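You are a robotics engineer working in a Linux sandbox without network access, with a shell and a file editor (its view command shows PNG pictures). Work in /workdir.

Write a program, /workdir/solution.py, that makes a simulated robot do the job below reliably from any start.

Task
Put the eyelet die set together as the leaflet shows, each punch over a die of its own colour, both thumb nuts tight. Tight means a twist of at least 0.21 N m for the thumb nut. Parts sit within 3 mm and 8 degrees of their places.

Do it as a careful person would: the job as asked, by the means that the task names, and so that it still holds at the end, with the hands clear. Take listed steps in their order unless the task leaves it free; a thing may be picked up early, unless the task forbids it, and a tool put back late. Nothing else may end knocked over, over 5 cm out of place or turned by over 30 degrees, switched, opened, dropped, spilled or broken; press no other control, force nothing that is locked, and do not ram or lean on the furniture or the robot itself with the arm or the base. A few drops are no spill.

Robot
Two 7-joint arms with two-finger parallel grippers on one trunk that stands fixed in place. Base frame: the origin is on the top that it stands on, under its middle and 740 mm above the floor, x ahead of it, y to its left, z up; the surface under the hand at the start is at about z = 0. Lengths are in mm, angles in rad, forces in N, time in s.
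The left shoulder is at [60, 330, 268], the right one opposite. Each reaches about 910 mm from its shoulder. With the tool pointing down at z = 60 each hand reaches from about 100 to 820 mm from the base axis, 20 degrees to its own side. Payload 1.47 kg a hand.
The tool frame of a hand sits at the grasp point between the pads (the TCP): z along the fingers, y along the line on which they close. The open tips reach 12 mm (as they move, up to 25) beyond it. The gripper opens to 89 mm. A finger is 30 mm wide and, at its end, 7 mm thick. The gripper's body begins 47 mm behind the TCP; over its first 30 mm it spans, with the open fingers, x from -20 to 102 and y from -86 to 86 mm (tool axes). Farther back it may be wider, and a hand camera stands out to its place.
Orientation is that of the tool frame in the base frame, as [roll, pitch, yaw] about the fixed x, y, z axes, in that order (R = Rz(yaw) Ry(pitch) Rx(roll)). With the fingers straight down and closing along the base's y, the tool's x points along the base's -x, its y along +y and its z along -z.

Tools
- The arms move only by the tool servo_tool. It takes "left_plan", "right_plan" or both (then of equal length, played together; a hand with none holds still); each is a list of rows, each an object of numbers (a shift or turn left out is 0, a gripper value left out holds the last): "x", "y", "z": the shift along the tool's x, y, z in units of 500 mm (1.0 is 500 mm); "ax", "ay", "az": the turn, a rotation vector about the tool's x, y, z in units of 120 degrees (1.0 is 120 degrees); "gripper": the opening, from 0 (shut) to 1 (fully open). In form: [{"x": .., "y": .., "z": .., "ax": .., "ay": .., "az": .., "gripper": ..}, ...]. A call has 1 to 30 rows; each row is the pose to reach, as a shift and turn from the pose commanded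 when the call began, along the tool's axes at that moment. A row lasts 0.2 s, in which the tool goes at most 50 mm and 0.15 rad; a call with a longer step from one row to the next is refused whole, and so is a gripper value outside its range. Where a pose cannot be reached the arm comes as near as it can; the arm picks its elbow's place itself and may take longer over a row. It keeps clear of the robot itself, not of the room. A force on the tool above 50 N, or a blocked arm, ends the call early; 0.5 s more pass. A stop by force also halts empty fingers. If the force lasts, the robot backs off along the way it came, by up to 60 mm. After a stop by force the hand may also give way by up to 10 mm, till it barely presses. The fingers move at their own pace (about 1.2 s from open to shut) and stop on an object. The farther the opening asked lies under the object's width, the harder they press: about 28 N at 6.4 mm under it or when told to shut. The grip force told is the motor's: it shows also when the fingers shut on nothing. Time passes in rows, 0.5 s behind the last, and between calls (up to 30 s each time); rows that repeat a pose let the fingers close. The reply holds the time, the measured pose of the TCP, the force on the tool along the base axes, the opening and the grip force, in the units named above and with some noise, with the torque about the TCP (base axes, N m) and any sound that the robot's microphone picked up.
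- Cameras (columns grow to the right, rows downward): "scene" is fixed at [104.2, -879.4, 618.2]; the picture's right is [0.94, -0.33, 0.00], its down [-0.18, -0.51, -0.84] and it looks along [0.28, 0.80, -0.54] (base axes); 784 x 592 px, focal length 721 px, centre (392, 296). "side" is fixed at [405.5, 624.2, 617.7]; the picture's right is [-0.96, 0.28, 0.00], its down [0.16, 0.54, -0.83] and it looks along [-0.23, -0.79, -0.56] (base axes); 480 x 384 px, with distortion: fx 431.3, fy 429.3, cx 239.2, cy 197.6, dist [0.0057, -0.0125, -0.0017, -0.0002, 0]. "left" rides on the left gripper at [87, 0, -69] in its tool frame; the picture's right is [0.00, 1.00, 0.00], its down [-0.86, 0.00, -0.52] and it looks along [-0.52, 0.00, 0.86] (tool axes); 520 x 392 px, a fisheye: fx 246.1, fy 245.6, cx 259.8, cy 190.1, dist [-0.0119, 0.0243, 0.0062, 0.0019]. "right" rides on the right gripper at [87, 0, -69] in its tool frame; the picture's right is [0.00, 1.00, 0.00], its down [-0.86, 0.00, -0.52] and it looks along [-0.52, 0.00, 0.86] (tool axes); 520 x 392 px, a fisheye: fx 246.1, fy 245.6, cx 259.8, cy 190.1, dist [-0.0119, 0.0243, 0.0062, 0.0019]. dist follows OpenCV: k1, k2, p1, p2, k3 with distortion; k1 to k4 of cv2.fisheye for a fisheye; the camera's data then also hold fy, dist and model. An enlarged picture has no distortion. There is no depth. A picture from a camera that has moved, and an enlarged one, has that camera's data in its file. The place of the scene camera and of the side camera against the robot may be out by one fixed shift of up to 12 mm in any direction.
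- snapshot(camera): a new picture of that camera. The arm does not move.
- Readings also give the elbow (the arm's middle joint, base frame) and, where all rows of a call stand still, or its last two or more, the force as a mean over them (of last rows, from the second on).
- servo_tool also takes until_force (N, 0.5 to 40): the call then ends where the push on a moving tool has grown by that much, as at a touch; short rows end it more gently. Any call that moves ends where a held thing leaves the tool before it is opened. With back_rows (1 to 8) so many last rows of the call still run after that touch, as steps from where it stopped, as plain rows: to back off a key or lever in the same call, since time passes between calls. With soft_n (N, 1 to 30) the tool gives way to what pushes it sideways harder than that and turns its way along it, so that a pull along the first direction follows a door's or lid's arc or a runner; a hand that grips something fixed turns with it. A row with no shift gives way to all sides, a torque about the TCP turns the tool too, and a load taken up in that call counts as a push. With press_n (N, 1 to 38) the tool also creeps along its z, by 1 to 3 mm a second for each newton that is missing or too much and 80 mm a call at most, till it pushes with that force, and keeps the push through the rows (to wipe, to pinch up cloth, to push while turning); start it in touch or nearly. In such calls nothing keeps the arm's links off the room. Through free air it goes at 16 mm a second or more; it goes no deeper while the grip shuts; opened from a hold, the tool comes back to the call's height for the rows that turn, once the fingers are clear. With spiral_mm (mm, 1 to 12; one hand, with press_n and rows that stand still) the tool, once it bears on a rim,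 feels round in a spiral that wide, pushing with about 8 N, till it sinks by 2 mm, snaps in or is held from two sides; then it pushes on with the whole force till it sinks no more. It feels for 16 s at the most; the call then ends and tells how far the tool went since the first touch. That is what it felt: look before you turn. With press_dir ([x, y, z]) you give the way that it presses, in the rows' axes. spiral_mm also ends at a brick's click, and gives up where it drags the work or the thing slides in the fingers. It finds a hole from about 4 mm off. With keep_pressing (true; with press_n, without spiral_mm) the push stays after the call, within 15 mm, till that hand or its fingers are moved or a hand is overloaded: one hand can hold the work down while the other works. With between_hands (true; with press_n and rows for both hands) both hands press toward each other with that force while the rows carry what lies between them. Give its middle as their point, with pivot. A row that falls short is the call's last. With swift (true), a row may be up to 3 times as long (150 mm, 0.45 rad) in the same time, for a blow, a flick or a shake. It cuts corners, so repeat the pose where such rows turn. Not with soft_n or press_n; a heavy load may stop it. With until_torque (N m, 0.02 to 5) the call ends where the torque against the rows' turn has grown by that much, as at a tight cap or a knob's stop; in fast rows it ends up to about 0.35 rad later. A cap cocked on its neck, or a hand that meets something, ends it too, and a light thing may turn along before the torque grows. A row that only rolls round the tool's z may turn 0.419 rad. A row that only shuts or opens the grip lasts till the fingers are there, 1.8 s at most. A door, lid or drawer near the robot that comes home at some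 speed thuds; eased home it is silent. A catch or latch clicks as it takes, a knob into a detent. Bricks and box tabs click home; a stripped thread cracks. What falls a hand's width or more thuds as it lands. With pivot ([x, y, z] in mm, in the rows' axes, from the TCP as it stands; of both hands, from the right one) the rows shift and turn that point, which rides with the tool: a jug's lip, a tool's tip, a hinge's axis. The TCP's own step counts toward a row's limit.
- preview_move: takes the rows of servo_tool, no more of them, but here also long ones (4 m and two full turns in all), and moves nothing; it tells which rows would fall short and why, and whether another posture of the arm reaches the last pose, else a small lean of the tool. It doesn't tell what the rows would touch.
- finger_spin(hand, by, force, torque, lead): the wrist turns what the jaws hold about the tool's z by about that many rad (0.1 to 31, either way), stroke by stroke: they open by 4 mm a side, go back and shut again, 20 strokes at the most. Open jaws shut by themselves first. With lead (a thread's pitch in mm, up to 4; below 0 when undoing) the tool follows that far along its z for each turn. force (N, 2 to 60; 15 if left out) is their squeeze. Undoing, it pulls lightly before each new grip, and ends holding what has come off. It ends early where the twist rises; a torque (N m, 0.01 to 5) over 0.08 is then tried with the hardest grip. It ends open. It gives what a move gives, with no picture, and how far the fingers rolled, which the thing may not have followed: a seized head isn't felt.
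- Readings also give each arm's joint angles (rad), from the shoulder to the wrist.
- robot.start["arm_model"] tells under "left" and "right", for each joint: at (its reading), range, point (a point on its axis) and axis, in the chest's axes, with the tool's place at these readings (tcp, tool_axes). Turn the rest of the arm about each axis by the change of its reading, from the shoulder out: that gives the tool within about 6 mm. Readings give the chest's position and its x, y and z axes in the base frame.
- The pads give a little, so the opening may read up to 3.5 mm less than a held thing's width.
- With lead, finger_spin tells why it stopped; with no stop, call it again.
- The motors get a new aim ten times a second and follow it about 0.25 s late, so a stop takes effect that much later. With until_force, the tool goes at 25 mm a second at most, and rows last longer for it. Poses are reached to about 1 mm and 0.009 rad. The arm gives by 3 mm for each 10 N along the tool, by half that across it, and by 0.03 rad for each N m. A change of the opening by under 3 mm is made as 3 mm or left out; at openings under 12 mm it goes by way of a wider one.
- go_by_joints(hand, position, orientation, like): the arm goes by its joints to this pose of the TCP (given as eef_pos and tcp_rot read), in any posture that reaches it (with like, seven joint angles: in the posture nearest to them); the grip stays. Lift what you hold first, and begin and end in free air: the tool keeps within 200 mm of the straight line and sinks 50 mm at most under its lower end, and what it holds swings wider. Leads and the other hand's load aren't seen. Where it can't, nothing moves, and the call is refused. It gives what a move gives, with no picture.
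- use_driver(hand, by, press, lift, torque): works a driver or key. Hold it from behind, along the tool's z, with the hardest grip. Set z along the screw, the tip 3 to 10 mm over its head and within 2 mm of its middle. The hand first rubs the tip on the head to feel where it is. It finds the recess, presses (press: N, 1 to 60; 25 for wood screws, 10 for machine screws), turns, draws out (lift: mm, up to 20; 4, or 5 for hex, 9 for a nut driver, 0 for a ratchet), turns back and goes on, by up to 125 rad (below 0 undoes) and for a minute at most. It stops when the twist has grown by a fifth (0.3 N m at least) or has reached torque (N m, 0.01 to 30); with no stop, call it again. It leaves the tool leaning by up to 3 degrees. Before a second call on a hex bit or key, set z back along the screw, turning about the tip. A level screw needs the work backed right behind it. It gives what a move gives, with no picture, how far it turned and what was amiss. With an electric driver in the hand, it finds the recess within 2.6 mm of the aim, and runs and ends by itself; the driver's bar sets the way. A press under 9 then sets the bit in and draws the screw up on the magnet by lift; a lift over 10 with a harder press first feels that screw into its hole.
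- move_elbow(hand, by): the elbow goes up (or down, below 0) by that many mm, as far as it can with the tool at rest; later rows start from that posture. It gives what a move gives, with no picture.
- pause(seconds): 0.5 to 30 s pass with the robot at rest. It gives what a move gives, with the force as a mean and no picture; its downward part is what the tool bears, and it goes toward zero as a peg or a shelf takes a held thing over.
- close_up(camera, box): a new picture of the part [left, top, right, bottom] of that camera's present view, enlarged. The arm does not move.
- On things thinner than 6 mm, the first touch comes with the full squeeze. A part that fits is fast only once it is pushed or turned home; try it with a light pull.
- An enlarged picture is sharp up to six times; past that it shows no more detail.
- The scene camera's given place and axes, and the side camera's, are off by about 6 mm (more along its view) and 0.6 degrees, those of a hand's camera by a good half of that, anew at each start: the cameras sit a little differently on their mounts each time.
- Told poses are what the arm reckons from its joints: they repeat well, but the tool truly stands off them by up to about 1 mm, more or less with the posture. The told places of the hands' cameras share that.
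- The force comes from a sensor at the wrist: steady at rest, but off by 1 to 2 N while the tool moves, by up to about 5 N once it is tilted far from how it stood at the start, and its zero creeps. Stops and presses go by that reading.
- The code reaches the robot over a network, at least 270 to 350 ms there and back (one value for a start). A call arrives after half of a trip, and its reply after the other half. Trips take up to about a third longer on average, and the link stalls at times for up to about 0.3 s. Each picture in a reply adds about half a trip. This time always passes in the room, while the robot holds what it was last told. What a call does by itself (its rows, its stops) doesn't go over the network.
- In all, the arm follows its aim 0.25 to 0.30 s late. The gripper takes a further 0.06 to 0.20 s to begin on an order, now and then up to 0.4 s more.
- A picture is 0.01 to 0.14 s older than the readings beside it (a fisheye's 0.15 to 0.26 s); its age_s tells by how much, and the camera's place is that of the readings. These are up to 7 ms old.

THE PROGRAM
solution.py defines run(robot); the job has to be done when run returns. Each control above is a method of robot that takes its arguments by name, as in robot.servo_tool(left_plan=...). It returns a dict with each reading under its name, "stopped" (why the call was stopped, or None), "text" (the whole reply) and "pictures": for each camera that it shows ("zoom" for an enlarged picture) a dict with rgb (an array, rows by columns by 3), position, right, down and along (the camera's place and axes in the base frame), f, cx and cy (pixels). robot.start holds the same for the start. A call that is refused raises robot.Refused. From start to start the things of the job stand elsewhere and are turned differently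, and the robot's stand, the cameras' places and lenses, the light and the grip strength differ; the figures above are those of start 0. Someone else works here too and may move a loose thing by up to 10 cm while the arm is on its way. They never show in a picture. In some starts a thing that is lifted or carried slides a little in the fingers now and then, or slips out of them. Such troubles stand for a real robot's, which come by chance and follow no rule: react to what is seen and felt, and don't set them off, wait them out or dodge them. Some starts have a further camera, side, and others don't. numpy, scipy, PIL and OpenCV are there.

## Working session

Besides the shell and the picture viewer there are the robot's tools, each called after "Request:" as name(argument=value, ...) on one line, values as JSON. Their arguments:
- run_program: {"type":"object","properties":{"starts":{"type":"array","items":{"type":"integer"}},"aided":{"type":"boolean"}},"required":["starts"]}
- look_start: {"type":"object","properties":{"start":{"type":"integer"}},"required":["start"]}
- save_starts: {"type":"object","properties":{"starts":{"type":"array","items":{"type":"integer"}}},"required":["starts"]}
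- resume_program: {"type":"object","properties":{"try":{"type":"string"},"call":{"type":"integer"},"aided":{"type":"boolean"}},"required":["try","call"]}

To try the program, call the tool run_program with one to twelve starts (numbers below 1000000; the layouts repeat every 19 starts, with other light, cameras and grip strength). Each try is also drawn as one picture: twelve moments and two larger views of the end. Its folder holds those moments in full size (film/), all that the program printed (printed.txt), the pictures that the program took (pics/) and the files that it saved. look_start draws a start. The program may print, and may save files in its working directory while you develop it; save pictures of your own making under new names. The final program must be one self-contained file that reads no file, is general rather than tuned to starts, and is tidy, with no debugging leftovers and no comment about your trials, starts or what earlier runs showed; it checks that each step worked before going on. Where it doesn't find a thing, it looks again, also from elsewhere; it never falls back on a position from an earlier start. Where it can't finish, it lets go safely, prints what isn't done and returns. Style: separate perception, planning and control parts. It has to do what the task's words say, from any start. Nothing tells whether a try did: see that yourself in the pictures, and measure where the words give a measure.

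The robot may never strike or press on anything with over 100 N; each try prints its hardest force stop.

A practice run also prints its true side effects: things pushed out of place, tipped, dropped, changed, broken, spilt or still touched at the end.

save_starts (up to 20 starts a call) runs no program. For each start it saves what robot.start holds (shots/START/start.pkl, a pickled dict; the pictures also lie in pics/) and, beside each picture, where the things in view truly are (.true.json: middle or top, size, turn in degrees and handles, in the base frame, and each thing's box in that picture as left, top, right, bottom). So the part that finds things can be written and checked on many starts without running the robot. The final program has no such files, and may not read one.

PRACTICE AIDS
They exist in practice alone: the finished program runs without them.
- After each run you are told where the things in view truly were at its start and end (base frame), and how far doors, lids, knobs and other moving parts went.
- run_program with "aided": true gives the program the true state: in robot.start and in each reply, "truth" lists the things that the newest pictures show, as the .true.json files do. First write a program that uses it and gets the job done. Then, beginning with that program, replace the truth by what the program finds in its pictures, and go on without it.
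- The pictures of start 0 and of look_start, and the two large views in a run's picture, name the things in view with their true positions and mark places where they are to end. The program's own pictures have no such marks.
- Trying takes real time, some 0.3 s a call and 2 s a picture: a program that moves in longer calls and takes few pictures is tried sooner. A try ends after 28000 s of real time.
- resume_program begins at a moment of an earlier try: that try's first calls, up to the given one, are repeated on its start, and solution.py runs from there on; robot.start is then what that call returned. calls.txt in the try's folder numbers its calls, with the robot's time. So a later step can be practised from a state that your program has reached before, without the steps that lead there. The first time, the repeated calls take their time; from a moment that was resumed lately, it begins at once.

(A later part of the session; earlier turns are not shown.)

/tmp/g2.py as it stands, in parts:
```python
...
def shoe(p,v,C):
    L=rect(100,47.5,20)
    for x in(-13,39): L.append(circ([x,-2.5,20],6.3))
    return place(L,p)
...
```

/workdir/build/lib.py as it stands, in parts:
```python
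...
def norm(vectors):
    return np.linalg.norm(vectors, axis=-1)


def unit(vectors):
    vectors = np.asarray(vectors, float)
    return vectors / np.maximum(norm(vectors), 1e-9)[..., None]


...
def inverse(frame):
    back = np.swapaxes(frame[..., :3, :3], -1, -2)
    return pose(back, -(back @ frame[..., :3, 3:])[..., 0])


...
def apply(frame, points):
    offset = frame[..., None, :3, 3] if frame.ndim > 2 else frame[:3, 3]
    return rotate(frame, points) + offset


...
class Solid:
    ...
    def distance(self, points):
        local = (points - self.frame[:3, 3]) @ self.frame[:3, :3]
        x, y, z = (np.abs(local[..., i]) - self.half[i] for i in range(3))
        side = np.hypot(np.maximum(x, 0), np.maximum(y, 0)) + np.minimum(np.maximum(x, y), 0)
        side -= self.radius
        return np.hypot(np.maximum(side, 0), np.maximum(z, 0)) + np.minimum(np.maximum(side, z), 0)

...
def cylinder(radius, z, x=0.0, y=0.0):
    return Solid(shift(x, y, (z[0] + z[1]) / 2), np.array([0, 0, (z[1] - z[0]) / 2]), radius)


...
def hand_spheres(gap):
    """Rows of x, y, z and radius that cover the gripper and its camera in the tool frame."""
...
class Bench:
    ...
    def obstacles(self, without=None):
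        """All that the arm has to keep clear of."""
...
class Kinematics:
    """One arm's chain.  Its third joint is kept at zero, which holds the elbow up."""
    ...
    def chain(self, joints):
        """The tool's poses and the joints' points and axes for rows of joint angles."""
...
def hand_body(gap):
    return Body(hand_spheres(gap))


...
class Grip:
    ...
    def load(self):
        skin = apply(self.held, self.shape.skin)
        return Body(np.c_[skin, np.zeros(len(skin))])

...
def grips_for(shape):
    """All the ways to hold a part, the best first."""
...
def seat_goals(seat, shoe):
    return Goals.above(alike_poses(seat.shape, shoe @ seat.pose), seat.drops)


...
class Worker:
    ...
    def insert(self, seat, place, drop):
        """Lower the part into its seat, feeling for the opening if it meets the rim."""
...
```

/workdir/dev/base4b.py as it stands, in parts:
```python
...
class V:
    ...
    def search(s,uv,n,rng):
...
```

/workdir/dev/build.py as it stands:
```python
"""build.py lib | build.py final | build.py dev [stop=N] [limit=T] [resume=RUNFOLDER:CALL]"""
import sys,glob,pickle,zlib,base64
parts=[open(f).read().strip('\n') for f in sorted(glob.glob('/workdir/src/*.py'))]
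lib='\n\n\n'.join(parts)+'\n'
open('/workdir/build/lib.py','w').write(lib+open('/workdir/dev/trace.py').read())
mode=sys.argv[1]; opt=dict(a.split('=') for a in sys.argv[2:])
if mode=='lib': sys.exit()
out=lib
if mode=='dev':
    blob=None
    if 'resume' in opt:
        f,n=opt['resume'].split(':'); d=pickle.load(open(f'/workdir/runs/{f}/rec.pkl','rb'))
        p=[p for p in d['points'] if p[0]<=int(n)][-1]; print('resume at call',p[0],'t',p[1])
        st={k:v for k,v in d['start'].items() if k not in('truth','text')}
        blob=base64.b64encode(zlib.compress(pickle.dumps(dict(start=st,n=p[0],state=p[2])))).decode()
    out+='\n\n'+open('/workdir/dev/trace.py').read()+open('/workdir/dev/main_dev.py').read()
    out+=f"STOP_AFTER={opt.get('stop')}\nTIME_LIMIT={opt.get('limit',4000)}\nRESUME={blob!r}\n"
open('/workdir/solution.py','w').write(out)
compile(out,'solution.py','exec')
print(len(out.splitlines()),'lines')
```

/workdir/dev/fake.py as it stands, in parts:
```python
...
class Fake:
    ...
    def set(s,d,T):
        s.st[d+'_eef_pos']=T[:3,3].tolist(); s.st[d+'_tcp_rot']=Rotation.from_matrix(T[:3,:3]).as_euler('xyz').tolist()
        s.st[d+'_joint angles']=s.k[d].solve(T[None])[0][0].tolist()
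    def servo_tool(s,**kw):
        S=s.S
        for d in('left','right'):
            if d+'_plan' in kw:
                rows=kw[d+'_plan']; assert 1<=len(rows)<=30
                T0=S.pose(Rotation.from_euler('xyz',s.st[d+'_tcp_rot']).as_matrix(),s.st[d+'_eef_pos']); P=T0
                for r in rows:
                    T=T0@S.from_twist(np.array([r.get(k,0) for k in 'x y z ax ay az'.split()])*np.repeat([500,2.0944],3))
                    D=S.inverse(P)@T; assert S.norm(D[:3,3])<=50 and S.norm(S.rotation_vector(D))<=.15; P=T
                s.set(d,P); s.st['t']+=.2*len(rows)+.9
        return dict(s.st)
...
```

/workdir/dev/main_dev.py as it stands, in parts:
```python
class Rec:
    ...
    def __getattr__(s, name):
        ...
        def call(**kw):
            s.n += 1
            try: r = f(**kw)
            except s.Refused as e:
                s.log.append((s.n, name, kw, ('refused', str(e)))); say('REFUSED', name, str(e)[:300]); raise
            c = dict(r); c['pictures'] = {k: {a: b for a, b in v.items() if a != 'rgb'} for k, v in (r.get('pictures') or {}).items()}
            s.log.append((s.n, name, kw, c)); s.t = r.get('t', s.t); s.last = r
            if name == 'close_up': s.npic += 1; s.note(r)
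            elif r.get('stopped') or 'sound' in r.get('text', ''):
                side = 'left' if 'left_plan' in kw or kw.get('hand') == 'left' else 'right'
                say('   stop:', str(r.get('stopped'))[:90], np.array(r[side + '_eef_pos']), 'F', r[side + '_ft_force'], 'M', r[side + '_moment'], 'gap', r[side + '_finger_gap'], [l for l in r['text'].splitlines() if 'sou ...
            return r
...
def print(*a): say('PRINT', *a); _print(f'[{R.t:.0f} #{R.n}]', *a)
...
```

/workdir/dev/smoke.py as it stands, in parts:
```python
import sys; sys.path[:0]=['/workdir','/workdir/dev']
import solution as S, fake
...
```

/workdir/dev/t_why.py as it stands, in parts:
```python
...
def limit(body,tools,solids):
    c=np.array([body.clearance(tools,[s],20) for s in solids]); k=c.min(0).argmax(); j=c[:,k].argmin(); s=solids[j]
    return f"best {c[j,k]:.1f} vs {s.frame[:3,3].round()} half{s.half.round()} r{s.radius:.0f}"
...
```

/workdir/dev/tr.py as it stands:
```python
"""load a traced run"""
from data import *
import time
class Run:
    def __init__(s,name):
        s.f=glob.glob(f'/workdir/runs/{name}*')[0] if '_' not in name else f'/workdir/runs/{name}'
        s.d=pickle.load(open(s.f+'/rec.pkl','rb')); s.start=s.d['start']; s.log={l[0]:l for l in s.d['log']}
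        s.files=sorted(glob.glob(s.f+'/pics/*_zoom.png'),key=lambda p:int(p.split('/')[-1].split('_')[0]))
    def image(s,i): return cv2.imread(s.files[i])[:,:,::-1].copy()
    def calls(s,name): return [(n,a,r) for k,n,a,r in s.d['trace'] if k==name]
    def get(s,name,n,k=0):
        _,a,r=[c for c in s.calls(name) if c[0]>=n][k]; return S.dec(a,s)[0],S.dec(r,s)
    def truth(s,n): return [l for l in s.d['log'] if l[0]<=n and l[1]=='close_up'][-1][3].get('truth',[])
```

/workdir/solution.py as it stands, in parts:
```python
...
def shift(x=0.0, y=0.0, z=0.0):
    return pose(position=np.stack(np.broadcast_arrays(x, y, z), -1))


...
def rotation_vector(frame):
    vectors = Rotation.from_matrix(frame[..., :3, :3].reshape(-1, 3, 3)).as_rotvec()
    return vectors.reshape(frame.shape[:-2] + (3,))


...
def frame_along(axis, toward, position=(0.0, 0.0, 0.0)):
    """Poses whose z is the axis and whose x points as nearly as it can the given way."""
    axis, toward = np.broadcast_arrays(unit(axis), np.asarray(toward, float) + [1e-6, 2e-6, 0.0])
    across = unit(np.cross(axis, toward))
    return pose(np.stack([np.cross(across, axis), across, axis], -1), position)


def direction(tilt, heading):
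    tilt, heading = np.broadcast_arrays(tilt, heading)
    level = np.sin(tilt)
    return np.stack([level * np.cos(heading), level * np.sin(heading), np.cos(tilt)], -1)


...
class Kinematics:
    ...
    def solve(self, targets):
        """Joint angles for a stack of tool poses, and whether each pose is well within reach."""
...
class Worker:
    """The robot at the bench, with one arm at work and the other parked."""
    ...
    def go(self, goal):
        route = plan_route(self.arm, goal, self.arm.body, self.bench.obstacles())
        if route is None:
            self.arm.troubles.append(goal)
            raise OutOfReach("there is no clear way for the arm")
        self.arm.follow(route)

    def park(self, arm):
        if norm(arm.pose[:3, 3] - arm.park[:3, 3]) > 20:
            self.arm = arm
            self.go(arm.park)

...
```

```bash
cd /workdir/dev; cat > calls.py <<'EOF'
import sys; sys.path.insert(0,'/workdir/dev')
from tr import *
R=Run(sys.argv[1])
for n in [k for a in sys.argv[2:] for k in range(int(a.split('-')[0]),int(a.split('-')[-1])+1)]:
    _,name,kw,r=R.log[n]
    if name=='close_up': continue
    if not isinstance(r,dict): print(n,r); continue
    s='left' if 'left_plan' in kw or kw.get('hand')=='left' else 'right'; rows=kw.get(s+'_plan',[{}])
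    w=rows[-1]; d=np.array([w.get(k,0) for k in 'x y z ax ay az'.split()])*np.repeat([500,2.0944],3)
    print(n,s[0],len(rows),d,'->',r[s+'_eef_pos'],np.array(r[s+'_joint angles']),'F',r[s+'_ft_force'],'M',r[s+'_moment'],r[s+'_finger_gap'],[x[-110:] for x in r['text'].splitlines() if not x.startswith(('left_','right_','chest','t:')) and 'allow' not in x])
EOF
python3 calls.py 026_start2 97-101; cd ..; grep -n "fell short" runs/026_start2/log.txt | head -4; grep -v "swing" runs/026_start2/log.txt | awk -F'[# ]' '$3>=134 && $3<=175' | cut -c1-200
```

```text
97 l 10 [  34.51   -0.46 -128.17    0.      0.      0.  ] -> [461.6, 78.9, 169.6] [ 0.26 -0.04  0.35  2.33 -0.25  0.66  0.85] F [0.0, 0.3, -0.7] M [-0.05, 0.0, -0.01] 19.8 []
98 l 25 [-348.55  202.08  -94.28   -0.61   -0.01    2.55] -> [140.8, -139.2, 169.3] [ 0.63  0.04  0.71  2.21  0.19  0.82 -1.18] F [0.1, -0.1, -0.5] M [0.02, 0.02, 0.0] 19.8 ['ached as far as the arm can: row 24 (row 24: the arm would meet the other arm; short by 17.0 mm and 0.105 rad)']
99 l 1 [0. 0. 0. 0. 0. 0.] -> [141.4, -139.0, 169.1] [ 0.63  0.04  0.71  2.21  0.19  0.82 -1.18] F [0.1, -0.2, -0.5] M [0.04, 0.01, 0.0] 19.8 []
100 l 1 [0. 0. 0. 0. 0. 0.] -> [141.5, -139.0, 169.1] [ 0.63  0.04  0.71  2.21  0.19  0.82 -1.18] F [0.0, -0.1, -0.6] M [0.02, 0.01, 0.01] 19.8 []
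101 l 1 [0. 0. 0. 0. 0. 0.] -> [141.5, -139.0, 169.1] [ 0.63  0.04  0.71  2.21  0.19  0.82 -1.18] F [0.0, -0.1, -0.5] M [0.01, 0.0, 0.01] 19.8 []
22:[225 #101 p38] PRINT Trying again: the arm fell short
82:[647 #225 p74] PRINT Trying again: the arm fell short
102:[793 #269 p86] PRINT Trying again: the arm fell short
104:[800 #275 p87] PRINT Trying again: the arm fell short
[338 #134 p48]   inspect eyelet die[261.7 -64.   13. ] tilt0.0 m0.76 t0.60 e156 | d[-0.34  0.03  0.  ] tilt0 (2s)
[338 #134 p48]   plan_move left c13 lean-15 held[ 2.86  0.   38.45] w20.0 g6 p1 way2 gap+14 (5s)
[358 #140 p50]   fit_in_hand eyelet die[261.8 -64.2  12.3] tilt2.8 m0.84 t0.60 e64 | d[-0.22 -0.19 -0.73] tilt0 moved[-0.5  -0.11  0.13] rot3.1 
[362 #141 p50] PRINT Trying again: held like this, the eyelet die cannot go to its seat
[363 #143 p51]   fit_in_hand eyelet die[262.7 -63.3 145. ] tilt3.1 m0.85 t0.60 e66 | d[ 0.72 -0.33 -1.03] tilt0 moved[-0.22 -0.    0.26] rot0.3 
[378 #148 p51] FILL eyelet die -39
[378 #148 p51]   plan_move right c14 lean15 held[-2.86  0.   38.45] w20.0 g6 p1 way2 gap+14 (5s)
[378 #148 p51]   plan_move left c12 lean-15 held[ 2.86  0.   38.45] w20.0 g6 p1 way2 gap+14 (5s)
[378 #148 p51]   plan_move right c14 lean15 held[-2.86  0.   38.45] w20.0 g6 p1 way2 gap+14 (6s)
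[378 #148 p51]   plan_move left c15 lean15 held[-2.86  0.   38.45] w20.0 g6 p2 way2 gap+14 (4s)
[408 #154 p54]   inspect eyelet die[262.5 -63.3  13. ] tilt0.0 m0.73 t0.60 e147 | d[-0.54 -0.27  0.  ] tilt0 (2s)
[408 #154 p54]   plan_move left c13 lean-15 held[ 2.86  0.   38.45] w20.0 g6 p1 way2 gap+14 (5s)
[428 #160 p56]   fit_in_hand eyelet die[262.7 -63.5  12.9] tilt3.0 m0.81 t0.60 e61 | d[-0.27 -0.53 -0.09] tilt0 moved[-0.13 -0.1   0.27] rot3.0 
[431 #161 p56] PRINT Trying again: held like this, the eyelet die cannot go to its seat
[432 #163 p57]   fit_in_hand eyelet die[263.3 -63.7 142. ] tilt3.9 m0.87 t0.60 e65 | d[ 0.25  0.29 -3.  ] tilt1 moved[-1.82 -0.03  2.45] rot0.7 
[447 #168 p57] FILL eyelet die -39
[447 #168 p57]   plan_move right c14 lean15 held[-2.86  0.   38.45] w20.0 g6 p1 way2 gap+14 (6s)
[447 #168 p57]   plan_move left c13 lean-15 held[ 2.86  0.   38.45] w20.0 g6 p1 way2 gap+14 (6s)
[447 #168 p57]   plan_move right c14 lean15 held[-2.86  0.   38.45] w20.0 g6 p1 way2 gap+14 (7s)
[447 #168 p57]   plan_move left c15 lean15 held[-2.86  0.   38.45] w20.0 g6 p2 way2 gap+14 (5s)
[478 #174 p60]   inspect eyelet die[260.8 -64.2  13. ] tilt0.0 m0.76 t0.60 e159 | d[-0.16 -0.24  0.  ] tilt0 (2s)
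[478 #174 p60]   plan_move left c13 lean-15 held[ 2.86  0.   38.45] w20.0 g6 p1 way2 gap+14 (6s)
```

```bash
cd /workdir/dev; python3 calls.py 026_start2 219-225 262-268 | cut -c1-330; cat > /tmp/a.py <<'EOF'
import sys; sys.path.insert(0,'/workdir/dev')
from tr import *
from t_why import limit,desc
R=Run('026_start2'); K={s:S.Kinematics(R.start,s) for s in('left','right')}
for n in (98,268):
    r=R.log[n][3]
    for s in K: print(n,s,K[s].chain(np.array([r[s+'_joint angles']]))[1][0][[0,2,3,4,6]].round().tolist())
(arm,_,p,seat,B,stops),r=R.get('plan_move',134); p=[q for q in B.parts if S.norm(q.centre-p.centre)<1][0]; sol=B.obstacles(p); goals=S.seat_goals(seat,B.shoe)
print(B.shoe[:3,3],goals.places[0][:3,3])
G=S.grips_for(p.shape)
for g in G[:30:4]: print(g.held[:3,3],limit(S.hand_body(g.width+7),goals.places@S.inverse(g.held),sol))
EOF
python3 /tmp/a.py
```

```text
219 l 1 [0. 0. 0. 0. 0. 0.] -> [274.3, -55.4, 36.1] [ 0.02  0.45  0.93  2.35 -0.19  0.54 -1.49] F [0.2, 0.4, 0.5] M [-0.04, 0.02, 0.01] 19.8 []
221 l 10 [  34.16    0.2  -128.39    0.      0.      0.  ] -> [274.1, -56.5, 169.0] [-0.45 -0.05  1.39  2.24  0.38  0.96 -1.85] F [0.5, 0.4, -0.3] M [-0.05, 0.06, -0.01] 19.8 []
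222 l 5 [176.51  16.17  46.63  -0.    -0.05   0.01] -> [130.4, -137.0, 171.5] [-0.42 -0.19  1.72  2.19  0.51  0.93 -1.57] F [-0.2, 0.3, -0.3] M [-0.05, -0.02, 0.0] 19.8 ['roached as far as the arm can: row 5 (row 5: the arm would meet the other arm; short by 19.0 mm and 0.017 rad)']
223 l 1 [0. 0. 0. 0. 0. 0.] -> [130.9, -137.0, 171.6] [-0.42 -0.19  1.72  2.19  0.51  0.93 -1.57] F [0.0, 0.6, -0.3] M [-0.09, -0.01, 0.02] 19.8 []
224 l 1 [0. 0. 0. 0. 0. 0.] -> [130.9, -137.0, 171.6] [-0.42 -0.19  1.72  2.19  0.51  0.93 -1.57] F [0.2, 0.4, -0.4] M [-0.07, 0.02, 0.01] 19.8 []
225 l 1 [0. 0. 0. 0. 0. 0.] -> [130.9, -137.0, 171.6] [-0.42 -0.19  1.72  2.19  0.51  0.93 -1.57] F [0.2, 0.5, -0.3] M [-0.08, 0.01, 0.01] 19.8 []
262 l 27 [-34.41  -0.48 127.65   0.01  -0.    -0.  ] -> [272.8, -57.0, 36.4] [ 0.09  0.41  0.87  2.35 -0.1   0.53 -1.56] F [0.1, 0.4, 0.2] M [-0.07, 0.01, 0.01] 33.6 []
263 l 1 [0. 0. 0. 0. 0. 0.] -> [272.8, -56.9, 36.5] [ 0.09  0.41  0.87  2.36 -0.1   0.53 -1.56] F [0.2, 0.5, 0.3] M [-0.08, 0.02, 0.01] 19.8 []
265 l 10 [  34.32    0.08 -127.98    0.      0.      0.  ] -> [272.4, -56.8, 169.7] [-0.19 -0.04  1.14  2.24  0.36  0.95 -1.83] F [0.3, 0.5, -0.4] M [-0.09, 0.04, 0.0] 19.8 []
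266 l 5 [175.05  15.56  47.3   -0.    -0.05   0.01] -> [129.9, -138.1, 169.8] [ 0.08  0.1   1.29  2.21  0.14  0.82 -1.3 ] F [0.4, 0.3, -0.2] M [-0.05, 0.06, 0.0] 19.8 ['roached as far as the arm can: row 5 (row 5: the arm would meet the other arm; short by 18.0 mm and 0.017 rad)']
267 l 1 [0. 0. 0. 0. 0. 0.] -> [130.3, -138.0, 170.0] [ 0.08  0.1   1.29  2.21  0.14  0.82 -1.3 ] F [0.1, 0.2, -0.2] M [-0.03, 0.0, 0.0] 19.8 []
268 l 1 [0. 0. 0. 0. 0. 0.] -> [130.3, -138.0, 170.0] [ 0.08  0.1   1.29  2.21  0.14  0.82 -1.3 ] F [0.1, 0.4, -0.1] M [-0.06, 0.01, 0.0] 19.8 []
98 left [[60.0, 330.0, 268.0], [70.0, 322.0, 561.0], [82.0, 271.0, 559.0], [149.0, -38.0, 406.0], [162.0, -121.0, 316.0]]
98 right [[60.0, -330.0, 268.0], [31.0, -333.0, 560.0], [57.0, -379.0, 562.0], [231.0, -683.0, 557.0], [271.0, -749.0, 460.0]]
268 left [[60.0, 330.0, 268.0], [90.0, 328.0, 559.0], [101.0, 276.0, 558.0], [152.0, -36.0, 406.0], [158.0, -120.0, 316.0]]
268 right [[60.0, -330.0, 268.0], [31.0, -333.0, 560.0], [57.0, -379.0, 562.0], [231.0, -684.0, 556.0], [270.0, -749.0, 459.0]]
[ 138.43 -165.58    0.  ] [ 102.59 -150.01   10.3 ]
[ 0.    0.   32.99] best -1.7 vs [ 109. -181.   33.] half[0. 0. 5.] r13
[-3.5   0.   28.99] best -2.2 vs [ 109. -181.   33.] half[0. 0. 5.] r13
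[ 0.    0.   35.99] best -0.9 vs [ 109. -181.   33.] half[0. 0. 5.] r13
[ 4.14  0.   28.45] best -4.1 vs [ 138. -166.   10.] half[100.  48.  10.] r0
[-0.64  0.   32.45] best -1.2 vs [ 109. -181.   33.] half[0. 0. 5.] r13
[ 3.5   0.   35.99] best -0.8 vs [  71. -134.  112.] half[0. 0. 9.] r4
[-0.64  0.   28.45] best -5.0 vs [ 138. -166.   10.] half[100.  48.  10.] r0
[ 4.14  0.   35.45] best -1.8 vs [ 109. -181.   33.] half[0. 0. 5.] r13
```

```bash
cd /workdir; cat > /tmp/probe.py <<'EOF'

import pickle
def run(robot):
    w=Worker(robot); R,L=w.arms; w.park(R); w.arm=L; w.go(frame_along(-Z,[-1,0,0],(330,0,250))); rng=np.random.default_rng(0); out=[]
    for k in range(260):
        kind=k%4; tilt=rng.uniform(0,.7)*(rng.random()<.6); z=rng.choice([45,110,170,260])
        F=frame_along(-direction(tilt,rng.uniform(0,6.28)),direction(np.pi/2,rng.uniform(0,6.28)))
        a,b=[((330,-150),(60,-330)),((200,-20),(60,-330)),((330,rng.uniform(-150,150)),(0,0)),((300,rng.uniform(100,330)),(60,330))][kind]
        A,B=shift(*a,z)@F,shift(*b,z)@F
        if not L.kinematics.solve(A[None])[1][0]: continue
        ch=inverse(L.pose)@np.stack([A,B]); tw=np.hstack([ch[:,:3,3]/500,rotation_vector(ch)/L.TURN_UNIT])
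        try: t=robot.preview_move(left_plan=[dict(zip(("x","y","z","ax","ay","az"),r)) for r in tw.tolist()])['text']
        except robot.Refused as e: t='REF '+str(e)
        out.append((kind,A,B,t))
    pickle.dump((out,R.joints,{k:v for k,v in robot.start.items() if k!='pictures'}),open('probe.pkl','wb'))
EOF
python3 dev/build.py final; cat /tmp/probe.py >> solution.py
```

```text
2347 lines
```

Request:
run_program(starts=[9], aided=true)

```text
start 9: the program ran to its end; ended at 75 s after 238 calls; force stops 0; side effects: none; picture: runs/027_start9/film.png
truly, at the start (base frame, mm): die shoe middle [280.0, -172.0, 60.0], turned 180.0 degrees; eyelet die middle [449.0, -106.0, 13.0], turned -120.0 degrees; eyelet punch middle [203.0, 179.0, 7.0], turned 84.0 degrees; eyelet die middle [557.0, 165.0, 13.0], turned -111.0 degrees; eyelet punch middle [473.0, 40.0, 7.0], turned -9.0 degrees; hook die middle [459.0, -20.0, 11.0], turned 76.0 degrees; hook punch middle [162.0, 246.0, 22.0], turned -135.0 degrees; hook die middle [201.0, 84.0, 11.0], turned 146.0 degrees; hook punch middle [433.0, -186.0, 22.0], turned -2.0 degrees; die spring middle [273.0, -31.0, 22.0], turned -73.0 degrees; nylon collar middle [491.0, 186.0, 5.0], turned -10.0 degrees; die spring middle [378.0, 183.0, 31.0], turned 73.0 degrees; nylon collar middle [337.0, -15.0, 5.0], turned 135.0 degrees; punch holder middle [347.0, -290.0, 28.0], turned 166.0 degrees; striker plate middle [330.0, -362.0, 25.0], turned 166.0 degrees; edge fence middle [315.0, -422.0, 29.0], turned 166.0 degrees
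truly, at the end (base frame, mm): die shoe middle [280.0, -172.0, 60.0], turned 180.0 degrees; eyelet die middle [449.0, -106.0, 13.0], turned -120.0 degrees; eyelet punch middle [203.0, 179.0, 7.0], turned 84.0 degrees; eyelet die middle [557.0, 165.0, 13.0], turned -111.0 degrees; eyelet punch middle [473.0, 40.0, 7.0], turned -9.0 degrees; hook die middle [459.0, -20.0, 11.0], turned 76.0 degrees; hook punch middle [162.0, 246.0, 22.0], turned -135.0 degrees; hook die middle [201.0, 84.0, 11.0], turned 146.0 degrees; hook punch middle [433.0, -186.0, 22.0], turned -2.0 degrees; die spring middle [273.0, -31.0, 22.0], turned -73.0 degrees; nylon collar middle [491.0, 186.0, 5.0], turned -10.0 degrees; die spring middle [378.0, 183.0, 31.0], turned 73.0 degrees; nylon collar middle [337.0, -15.0, 5.0], turned 135.0 degrees; punch holder middle [347.0, -290.0, 28.0], turned 166.0 degrees; striker plate middle [330.0, -362.0, 25.0], turned 166.0 degrees; edge fence middle [315.0, -422.0, 29.0], turned 166.0 degrees
```

```bash
cd /workdir; python3 - <<'EOF'
import pickle
o,j,s=pickle.load(open('/workdir/runs/027_start9/probe.pkl','rb'))
for x in o[:7]: print(x[0],x[3][:420])
EOF
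```

```text
0 left hand would fall short: row 2 (row 2: the arm would meet the other arm; short by 126.0 mm and 0.0 rad; no clear posture reaches the last pose from here)
1 left hand would fall short: row 2 (row 2: the arm would meet the other arm; short by 134.0 mm and 0.0 rad; no clear posture reaches the last pose from here)
2 left hand would fall short: row 2 (row 2: the arm would meet the robot's body; short by 40.0 mm and 0.0 rad; no clear posture reaches the last pose from here; it does with the tool turned by [0.14, 0.227, 0.0] rad about the base axes)
3 left hand would fall short: row 2 (row 2: the arm would meet the robot's body; short by 186.0 mm and 0.0 rad; no clear posture reaches the last pose from here)
0 left hand would fall short: row 2 (row 2: the arm would meet the other arm; short by 180.0 mm and 0.0 rad; no clear posture reaches the last pose from here)
2 left hand would fall short: row 2 (row 2: the arm would meet the robot's body; short by 77.0 mm and 0.0 rad; no clear posture reaches the last pose from here)
3 left hand would fall short: row 2 (row 2: joint 2, 4 at its end (1 is at the shoulder); short by 131.0 mm and 0.0 rad; no clear posture reaches the last pose from here)
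```

```bash
cd /workdir/dev; cat > /tmp/a.py <<'EOF'
import sys,re; sys.path.insert(0,'/workdir/dev')
from data import *
o,j,st=pickle.load(open('/workdir/runs/027_start9/probe.pkl','rb')); K=S.Kinematics(st,'left'); H=S.hand_spheres(88.)
rows=[]
for kind,A,B,t in o:
    if 'row 1' in t: 
        print('ROW1',kind,A[:3,3],A[:3,2],t[30:120]); continue
    m=re.search(r'row 2: (.*?); short by ([\d.]+) mm and ([\d.]+)',t)
    if not m: print('ok',kind,B[:3,3]); continue
    T=S.shift(*(S.unit(A[:3,3]-B[:3,3])*float(m[2])))@B; q,ok=K.solve(T[None]); P=K.chain(q)[1][0]
    rows.append((kind,m[1],T,q[0],P))
pickle.dump(rows,open('/workdir/build/probe.pkl','wb'))
def gaps(T,P,solid):
    sp=S.apply(T,H[:,:3]); d=solid.distance(sp)-H[:,3]; i=d.argmin()
    ax=solid.distance(np.linspace(T[:3,3],P[6],8)).min(); wr=solid.distance(np.linspace(P[6],P[4],4)).min(); fa=solid.distance(np.linspace(P[3],P[4],8)).min()
    return f'hand {d[i]:.0f}@{H[i,:3].round().astype(int).tolist()} axis {ax:.0f} wrist {wr:.0f} fore {fa:.0f}'
for kind in (0,1):
  for r in sorted([r for r in rows if r[0]==kind and 'other' in r[1]],key=lambda r:r[2][2,3])[::3]:
    print(kind,r[2][:3,3].round(),gaps(r[2],r[4],S.cylinder(.1,(0,560),60,-330)))
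import collections; print(collections.Counter((r[0],r[1][:40]) for r in rows))
EOF
python3 /tmp/a.py | cut -c1-400
```

```text
ROW1 1 [200. -20. 110.] [-0.01 -0.03 -1.  ] w 1, 2 (row 1: joint 2, 7 at its end (1 is at the shoulder); short by 38.0 mm and 0.541 ra
ROW1 2 [330.    38.73 260.  ] [ 0.3  -0.34 -0.89] w 1, 2 (row 1: joint 7 at its end (1 is at the shoulder); short by 11.0 mm and 0.698 rad; 
ROW1 1 [200. -20. 260.] [ 0.  0. -1.] w 1, 2 (row 1: joint 1, 7 at its end (1 is at the shoulder); short by 16.0 mm and 0.332 ra
ROW1 0 [ 330. -150.  170.] [-0.17  0.08 -0.98] w 1, 2 (row 1: joint 1, 7 at its end (1 is at the shoulder); short by 69.0 mm and 1.169 ra
ROW1 3 [300.   166.32  45.  ] [-0.14  0.12 -0.98] w 1, 2 (row 1: joint 2, 7 at its end (1 is at the shoulder); short by 22.0 mm and 0.14 rad
ROW1 2 [330.   114.03 170.  ] [ 0.14 -0.32 -0.94] w 1, 2 (row 1: joint 7 at its end (1 is at the shoulder); short by 28.0 mm and 0.419 rad; 
ROW1 0 [ 330. -150.  110.] [ 0.  0. -1.] w 1, 2 (row 1: joint 7 at its end (1 is at the shoulder); short by 74.0 mm and 0.995 rad; 
ROW1 3 [300.   281.51 260.  ] [-0.24  0.23 -0.94] w 1, 2 (row 1: the arm would meet the robot's body; short by 51.0 mm and 0.471 rad; no cle
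ROW1 1 [200. -20. 170.] [ 0.25  0.15 -0.96] w 1, 2 (row 1: joint 1, 7 at its end (1 is at the shoulder); short by 14.0 mm and 0.227 ra
ROW1 1 [200. -20. 170.] [ 0.  0. -1.] w 1, 2 (row 1: joint 1, 7 at its end (1 is at the shoulder); short by 51.0 mm and 1.03 rad
ROW1 2 [ 330.   -113.43  170.  ] [ 0.  0. -1.] w 1, 2 (row 1: joint 7 at its end (1 is at the shoulder); short by 28.0 mm and 0.436 rad; 
ROW1 3 [300.   208.84 260.  ] [-0.13  0.34 -0.93] w 1, 2 (row 1: the arm would meet the robot's body; short by 57.0 mm and 0.803 rad; no cle
ROW1 1 [200. -20.  45.] [ 0.  0. -1.] w 1, 2 (row 1: joint 7 at its end (1 is at the shoulder); short by 58.0 mm and 0.628 rad; 
ROW1 1 [200. -20.  45.] [ 0.19  0.35 -0.92] w 1, 2 (row 1: joint 1, 7 at its end (1 is at the shoulder); short by 88.0 mm and 1.152 ra
ROW1 2 [330.    91.91 110.  ] [-0.24 -0.21 -0.95] w 1, 2 (row 1: joint 2, 7 at its end (1 is at the shoulder); short by 6.0 mm and 0.052 rad
ROW1 3 [300.  106.4 110. ] [-0.59  0.19 -0.78] w 1, 2 (row 1: joint 2, 7 at its end (1 is at the shoulder); short by 71.0 mm and 1.117 ra
ROW1 2 [ 330.   -112.67  110.  ] [ 0.  0. -1.] w 1, 2 (row 1: joint 7 at its end (1 is at the shoulder); short by 47.0 mm and 0.628 rad; 
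ROW1 3 [300.   137.08  45.  ] [ 0.31  0.26 -0.92] w 1, 2 (row 1: joint 2, 7 at its end (1 is at the shoulder); short by 95.0 mm and 1.187 ra
ROW1 0 [ 330. -150.   45.] [ 0.15  0.21 -0.96] w 1, 2 (row 1: joint 7 at its end (1 is at the shoulder); short by 30.0 mm and 0.244 rad; 
ROW1 0 [ 330. -150.   45.] [-0.02  0.16 -0.99] w 1, 2 (row 1: joint 7 at its end (1 is at the shoulder); short by 108.0 mm and 1.292 rad;
ROW1 3 [300.   169.24 260.  ] [-0.32  0.4  -0.86] w 1, 2 (row 1: joint 1, 7 at its end (1 is at the shoulder); short by 48.0 mm and 0.873 ra
ROW1 0 [ 330. -150.   45.] [ 0.34  0.42 -0.84] w 1, 2 (row 1: joint 7 at its end (1 is at the shoulder); short by 31.0 mm and 0.244 rad; 
ROW1 3 [300.   142.28 110.  ] [-0.03 -0.01 -1.  ] w 1, 2 (row 1: joint 2, 7 at its end (1 is at the shoulder); short by 78.0 mm and 1.117 ra
ok 2 [  0.   0. 260.]
ROW1 0 [ 330. -150.  110.] [ 0.51 -0.14 -0.85] w 1, 2 (row 1: joint 7 at its end (1 is at the shoulder); short by 24.0 mm and 0.262 rad; 
ROW1 1 [200. -20.  45.] [ 0.3   0.13 -0.94] w 1, 2 (row 1: joint 1, 7 at its end (1 is at the shoulder); short by 36.0 mm and 0.367 ra
ROW1 2 [330.    99.17 170.  ] [-0.1  -0.14 -0.99] w 1, 2 (row 1: joint 2, 7 at its end (1 is at the shoulder); short by 50.0 mm and 1.082 ra
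ROW1 3 [300.   213.75 170.  ] [ 0.  0. -1.] w 1, 2 (row 1: joint 2, 7 at its end (1 is at the shoulder); short by 74.0 mm and 0.838 ra
ROW1 1 [200. -20. 110.] [ 0.  0. -1.] w 1, 2 (row 1: joint 1, 2, 7 at its end (1 is at the shoulder); short by 25.0 mm and 0.332
ROW1 2 [330.    31.12 110.  ] [ 0.  0. -1.] w 1, 2 (row 1: joint 2, 7 at its end (1 is at the shoulder); short by 61.0 mm and 1.292 ra
ROW1 3 [300.   257.98 170.  ] [ 0.  0. -1.] w 1, 2 (row 1: joint 2, 7 at its end (1 is at the shoulder); short by 74.0 mm and 0.628 ra
ROW1 0 [ 330. -150.  170.] [ 0.  0. -1.] w 1, 2 (row 1: joint 1, 7 at its end (1 is at the shoulder); short by 73.0 mm and 1.326 ra
ROW1 2 [330.    24.47 110.  ] [ 0.06 -0.52 -0.85] w 1, 2 (row 1: joint 7 at its end (1 is at the shoulder); short by 55.0 mm and 1.134 rad; 
ROW1 3 [300.   101.66 260.  ] [ 0.08  0.24 -0.97] w 1, 2 (row 1: joint 1, 7 at its end (1 is at the shoulder); short by 37.0 mm and 1.152 ra
ROW1 2 [330.   -77.98 170.  ] [ 0.  0. -1.] w 1, 2 (row 1: joint 1, 7 at its end (1 is at the shoulder); short by 45.0 mm and 1.204 ra
ROW1 3 [300.   185.86 110.  ] [-0.03 -0.02 -1.  ] w 1, 2 (row 1: joint 2, 7 at its end (1 is at the shoulder); short by 57.0 mm and 0.524 ra
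ROW1 3 [300.   106.38  45.  ] [ 0.5   0.19 -0.84] w 1, 2 (row 1: joint 7 at its end (1 is at the shoulder); short by 69.0 mm and 0.838 rad; 
ROW1 0 [ 330. -150.   45.] [-0.04  0.63 -0.78] w 1, 2 (row 1: joint 7 at its end (1 is at the shoulder); short by 74.0 mm and 0.698 rad; 
ROW1 2 [330.   148.86 110.  ] [ 0.  0. -1.] w 1, 2 (row 1: joint 2, 7 at its end (1 is at the shoulder); short by 47.0 mm and 0.506 ra
ROW1 0 [ 330. -150.  110.] [-0.17 -0.14 -0.98] w 1, 2 (row 1: joint 7 at its end (1 is at the shoulder); short by 79.0 mm and 1.117 rad; 
ROW1 3 [300.   197.49  45.  ] [ 0.19 -0.42 -0.89] w 1, 2 (row 1: joint 7 at its end (1 is at the shoulder); short by 119.0 mm and 1.169 rad;
ROW1 0 [ 330. -150.  170.] [-0.16 -0.43 -0.89] w 1, 2 (row 1: joint 7 at its end (1 is at the shoulder); short by 72.0 mm and 1.309 rad; 
ok 2 [  0.   0. 260.]
ROW1 0 [ 330. -150.  260.] [ 0.  0. -1.] w 1, 2 (row 1: joint 7 at its end (1 is at the shoulder); short by 18.0 mm and 0.244 rad; 
ROW1 3 [300.   268.28 110.  ] [-0.59  0.07 -0.8 ] w 1, 2 (row 1: joint 2, 7 at its end (1 is at the shoulder); short by 84.0 mm and 0.593 ra
ROW1 0 [ 330. -150.  170.] [-0.09 -0.5  -0.86] w 1, 2 (row 1: joint 7 at its end (1 is at the shoulder); short by 13.0 mm and 0.14 rad; n
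ROW1 0 [ 330. -150.  260.] [ 0.  0. -1.] w 1, 2 (row 1: joint 1, 7 at its end (1 is at the shoulder); short by 63.0 mm and 1.222 ra
ROW1 3 [300.   194.36  45.  ] [ 0.  0. -1.] w 1, 2 (row 1: joint 2, 7 at its end (1 is at the shoulder); short by 94.0 mm and 0.803 ra
ROW1 0 [ 330. -150.   45.] [-0.12 -0.12 -0.99] w 1, 2 (row 1: joint 7 at its end (1 is at the shoulder); short by 17.0 mm and 0.122 rad; 
ROW1 3 [300.   308.91 110.  ] [ 0.  0. -1.] w 1, 2 (row 1: joint 2, 7 at its end (1 is at the shoulder); short by 20.0 mm and 0.07 rad
0 [ 210. -230.   45.] hand 96@[0, -81, -75] axis 180 wrist 180 fore 217
0 [ 226. -219.   45.] hand 103@[0, 0, -240] axis 168 wrist 168 fore 227
0 [ 254. -201.   45.] hand 132@[0, 0, -240] axis 202 wrist 202 fore 218
0 [ 212. -228.  110.] hand 97@[105, -7, -90] axis 181 wrist 181 fore 211
0 [ 210. -230.  110.] hand 100@[105, -7, -90] axis 180 wrist 180 fore 217
0 [ 186. -246.  110.] hand 93@[0, -81, -75] axis 151 wrist 176 fore 238
0 [ 271. -190.  110.] hand 129@[0, 0, -240] axis 204 wrist 190 fore 190
0 [ 181. -249.  170.] hand 98@[16, 50, 12] axis 146 wrist 220 fore 271
0 [ 271. -189.  170.] hand 135@[0, 0, -240] axis 203 wrist 171 fore 171
0 [ 235. -214.  170.] hand 123@[0, 81, -75] axis 210 wrist 210 fore 242
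0 [ 258. -198.  260.] hand 93@[0, 0, -240] axis 170 wrist 170 fore 217
0 [ 218. -225.  260.] hand 127@[0, 81, -75] axis 190 wrist 190 fore 225
0 [ 243. -208.  260.] hand 125@[105, 7, -90] axis 220 wrist 220 fore 253
0 [ 221. -222.  260.] hand 139@[0, 81, -75] axis 194 wrist 254 fore 318
1 [ 115. -208.   45.] hand 69@[0, 81, -75] axis 134 wrist 153 fore 195
1 [ 120. -197.   45.] hand 69@[0, 81, -75] axis 146 wrist 146 fore 215
1 [ 146. -139.   45.] hand 106@[0, -81, -75] axis 185 wrist 185 fore 214
1 [ 162. -103.   45.] hand 114@[0, 0, -240] axis 196 wrist 196 fore 221
1 [ 146. -139.  110.] hand 107@[105, 7, -90] axis 178 wrist 178 fore 228
1 [ 138. -157.  170.] hand 97@[0, -81, -75] axis 165 wrist 165 fore 231
1 [ 142. -149.  170.] hand 77@[105, -7, -90] axis 189 wrist 189 fore 256
1 [ 142. -148.  170.] hand 125@[105, 7, -90] axis 200 wrist 242 fore 309
1 [ 132. -171.  170.] hand 100@[105, -7, -90] axis 175 wrist 175 fore 243
1 [ 128. -179.  170.] hand 89@[0, 81, -75] axis 166 wrist 166 fore 234
1 [ 151. -129.  260.] hand 118@[105, 7, -90] axis 220 wrist 225 fore 289
1 [ 152. -127.  260.] hand 116@[105, 7, -90] axis 223 wrist 223 fore 288
1 [ 127. -182.  260.] hand 110@[105, 7, -90] axis 162 wrist 241 fore 356
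Counter({(2, "the arm would meet the robot's body"): 48, (0, 'the arm would meet the other arm'): 40, (3, "the arm would meet the robot's body"): 38, (1, 'the arm would meet the other arm'): 37, (1, "the arm would meet the robot's body"): 5, (1, 'joint 1, 7 at its end (1 is at the shoul'): 4, (1, 'joint 1 at its end (1 is at the shoulder'): 4, (0, "the arm would meet the robot's body"): 3, (3, 'jo
```

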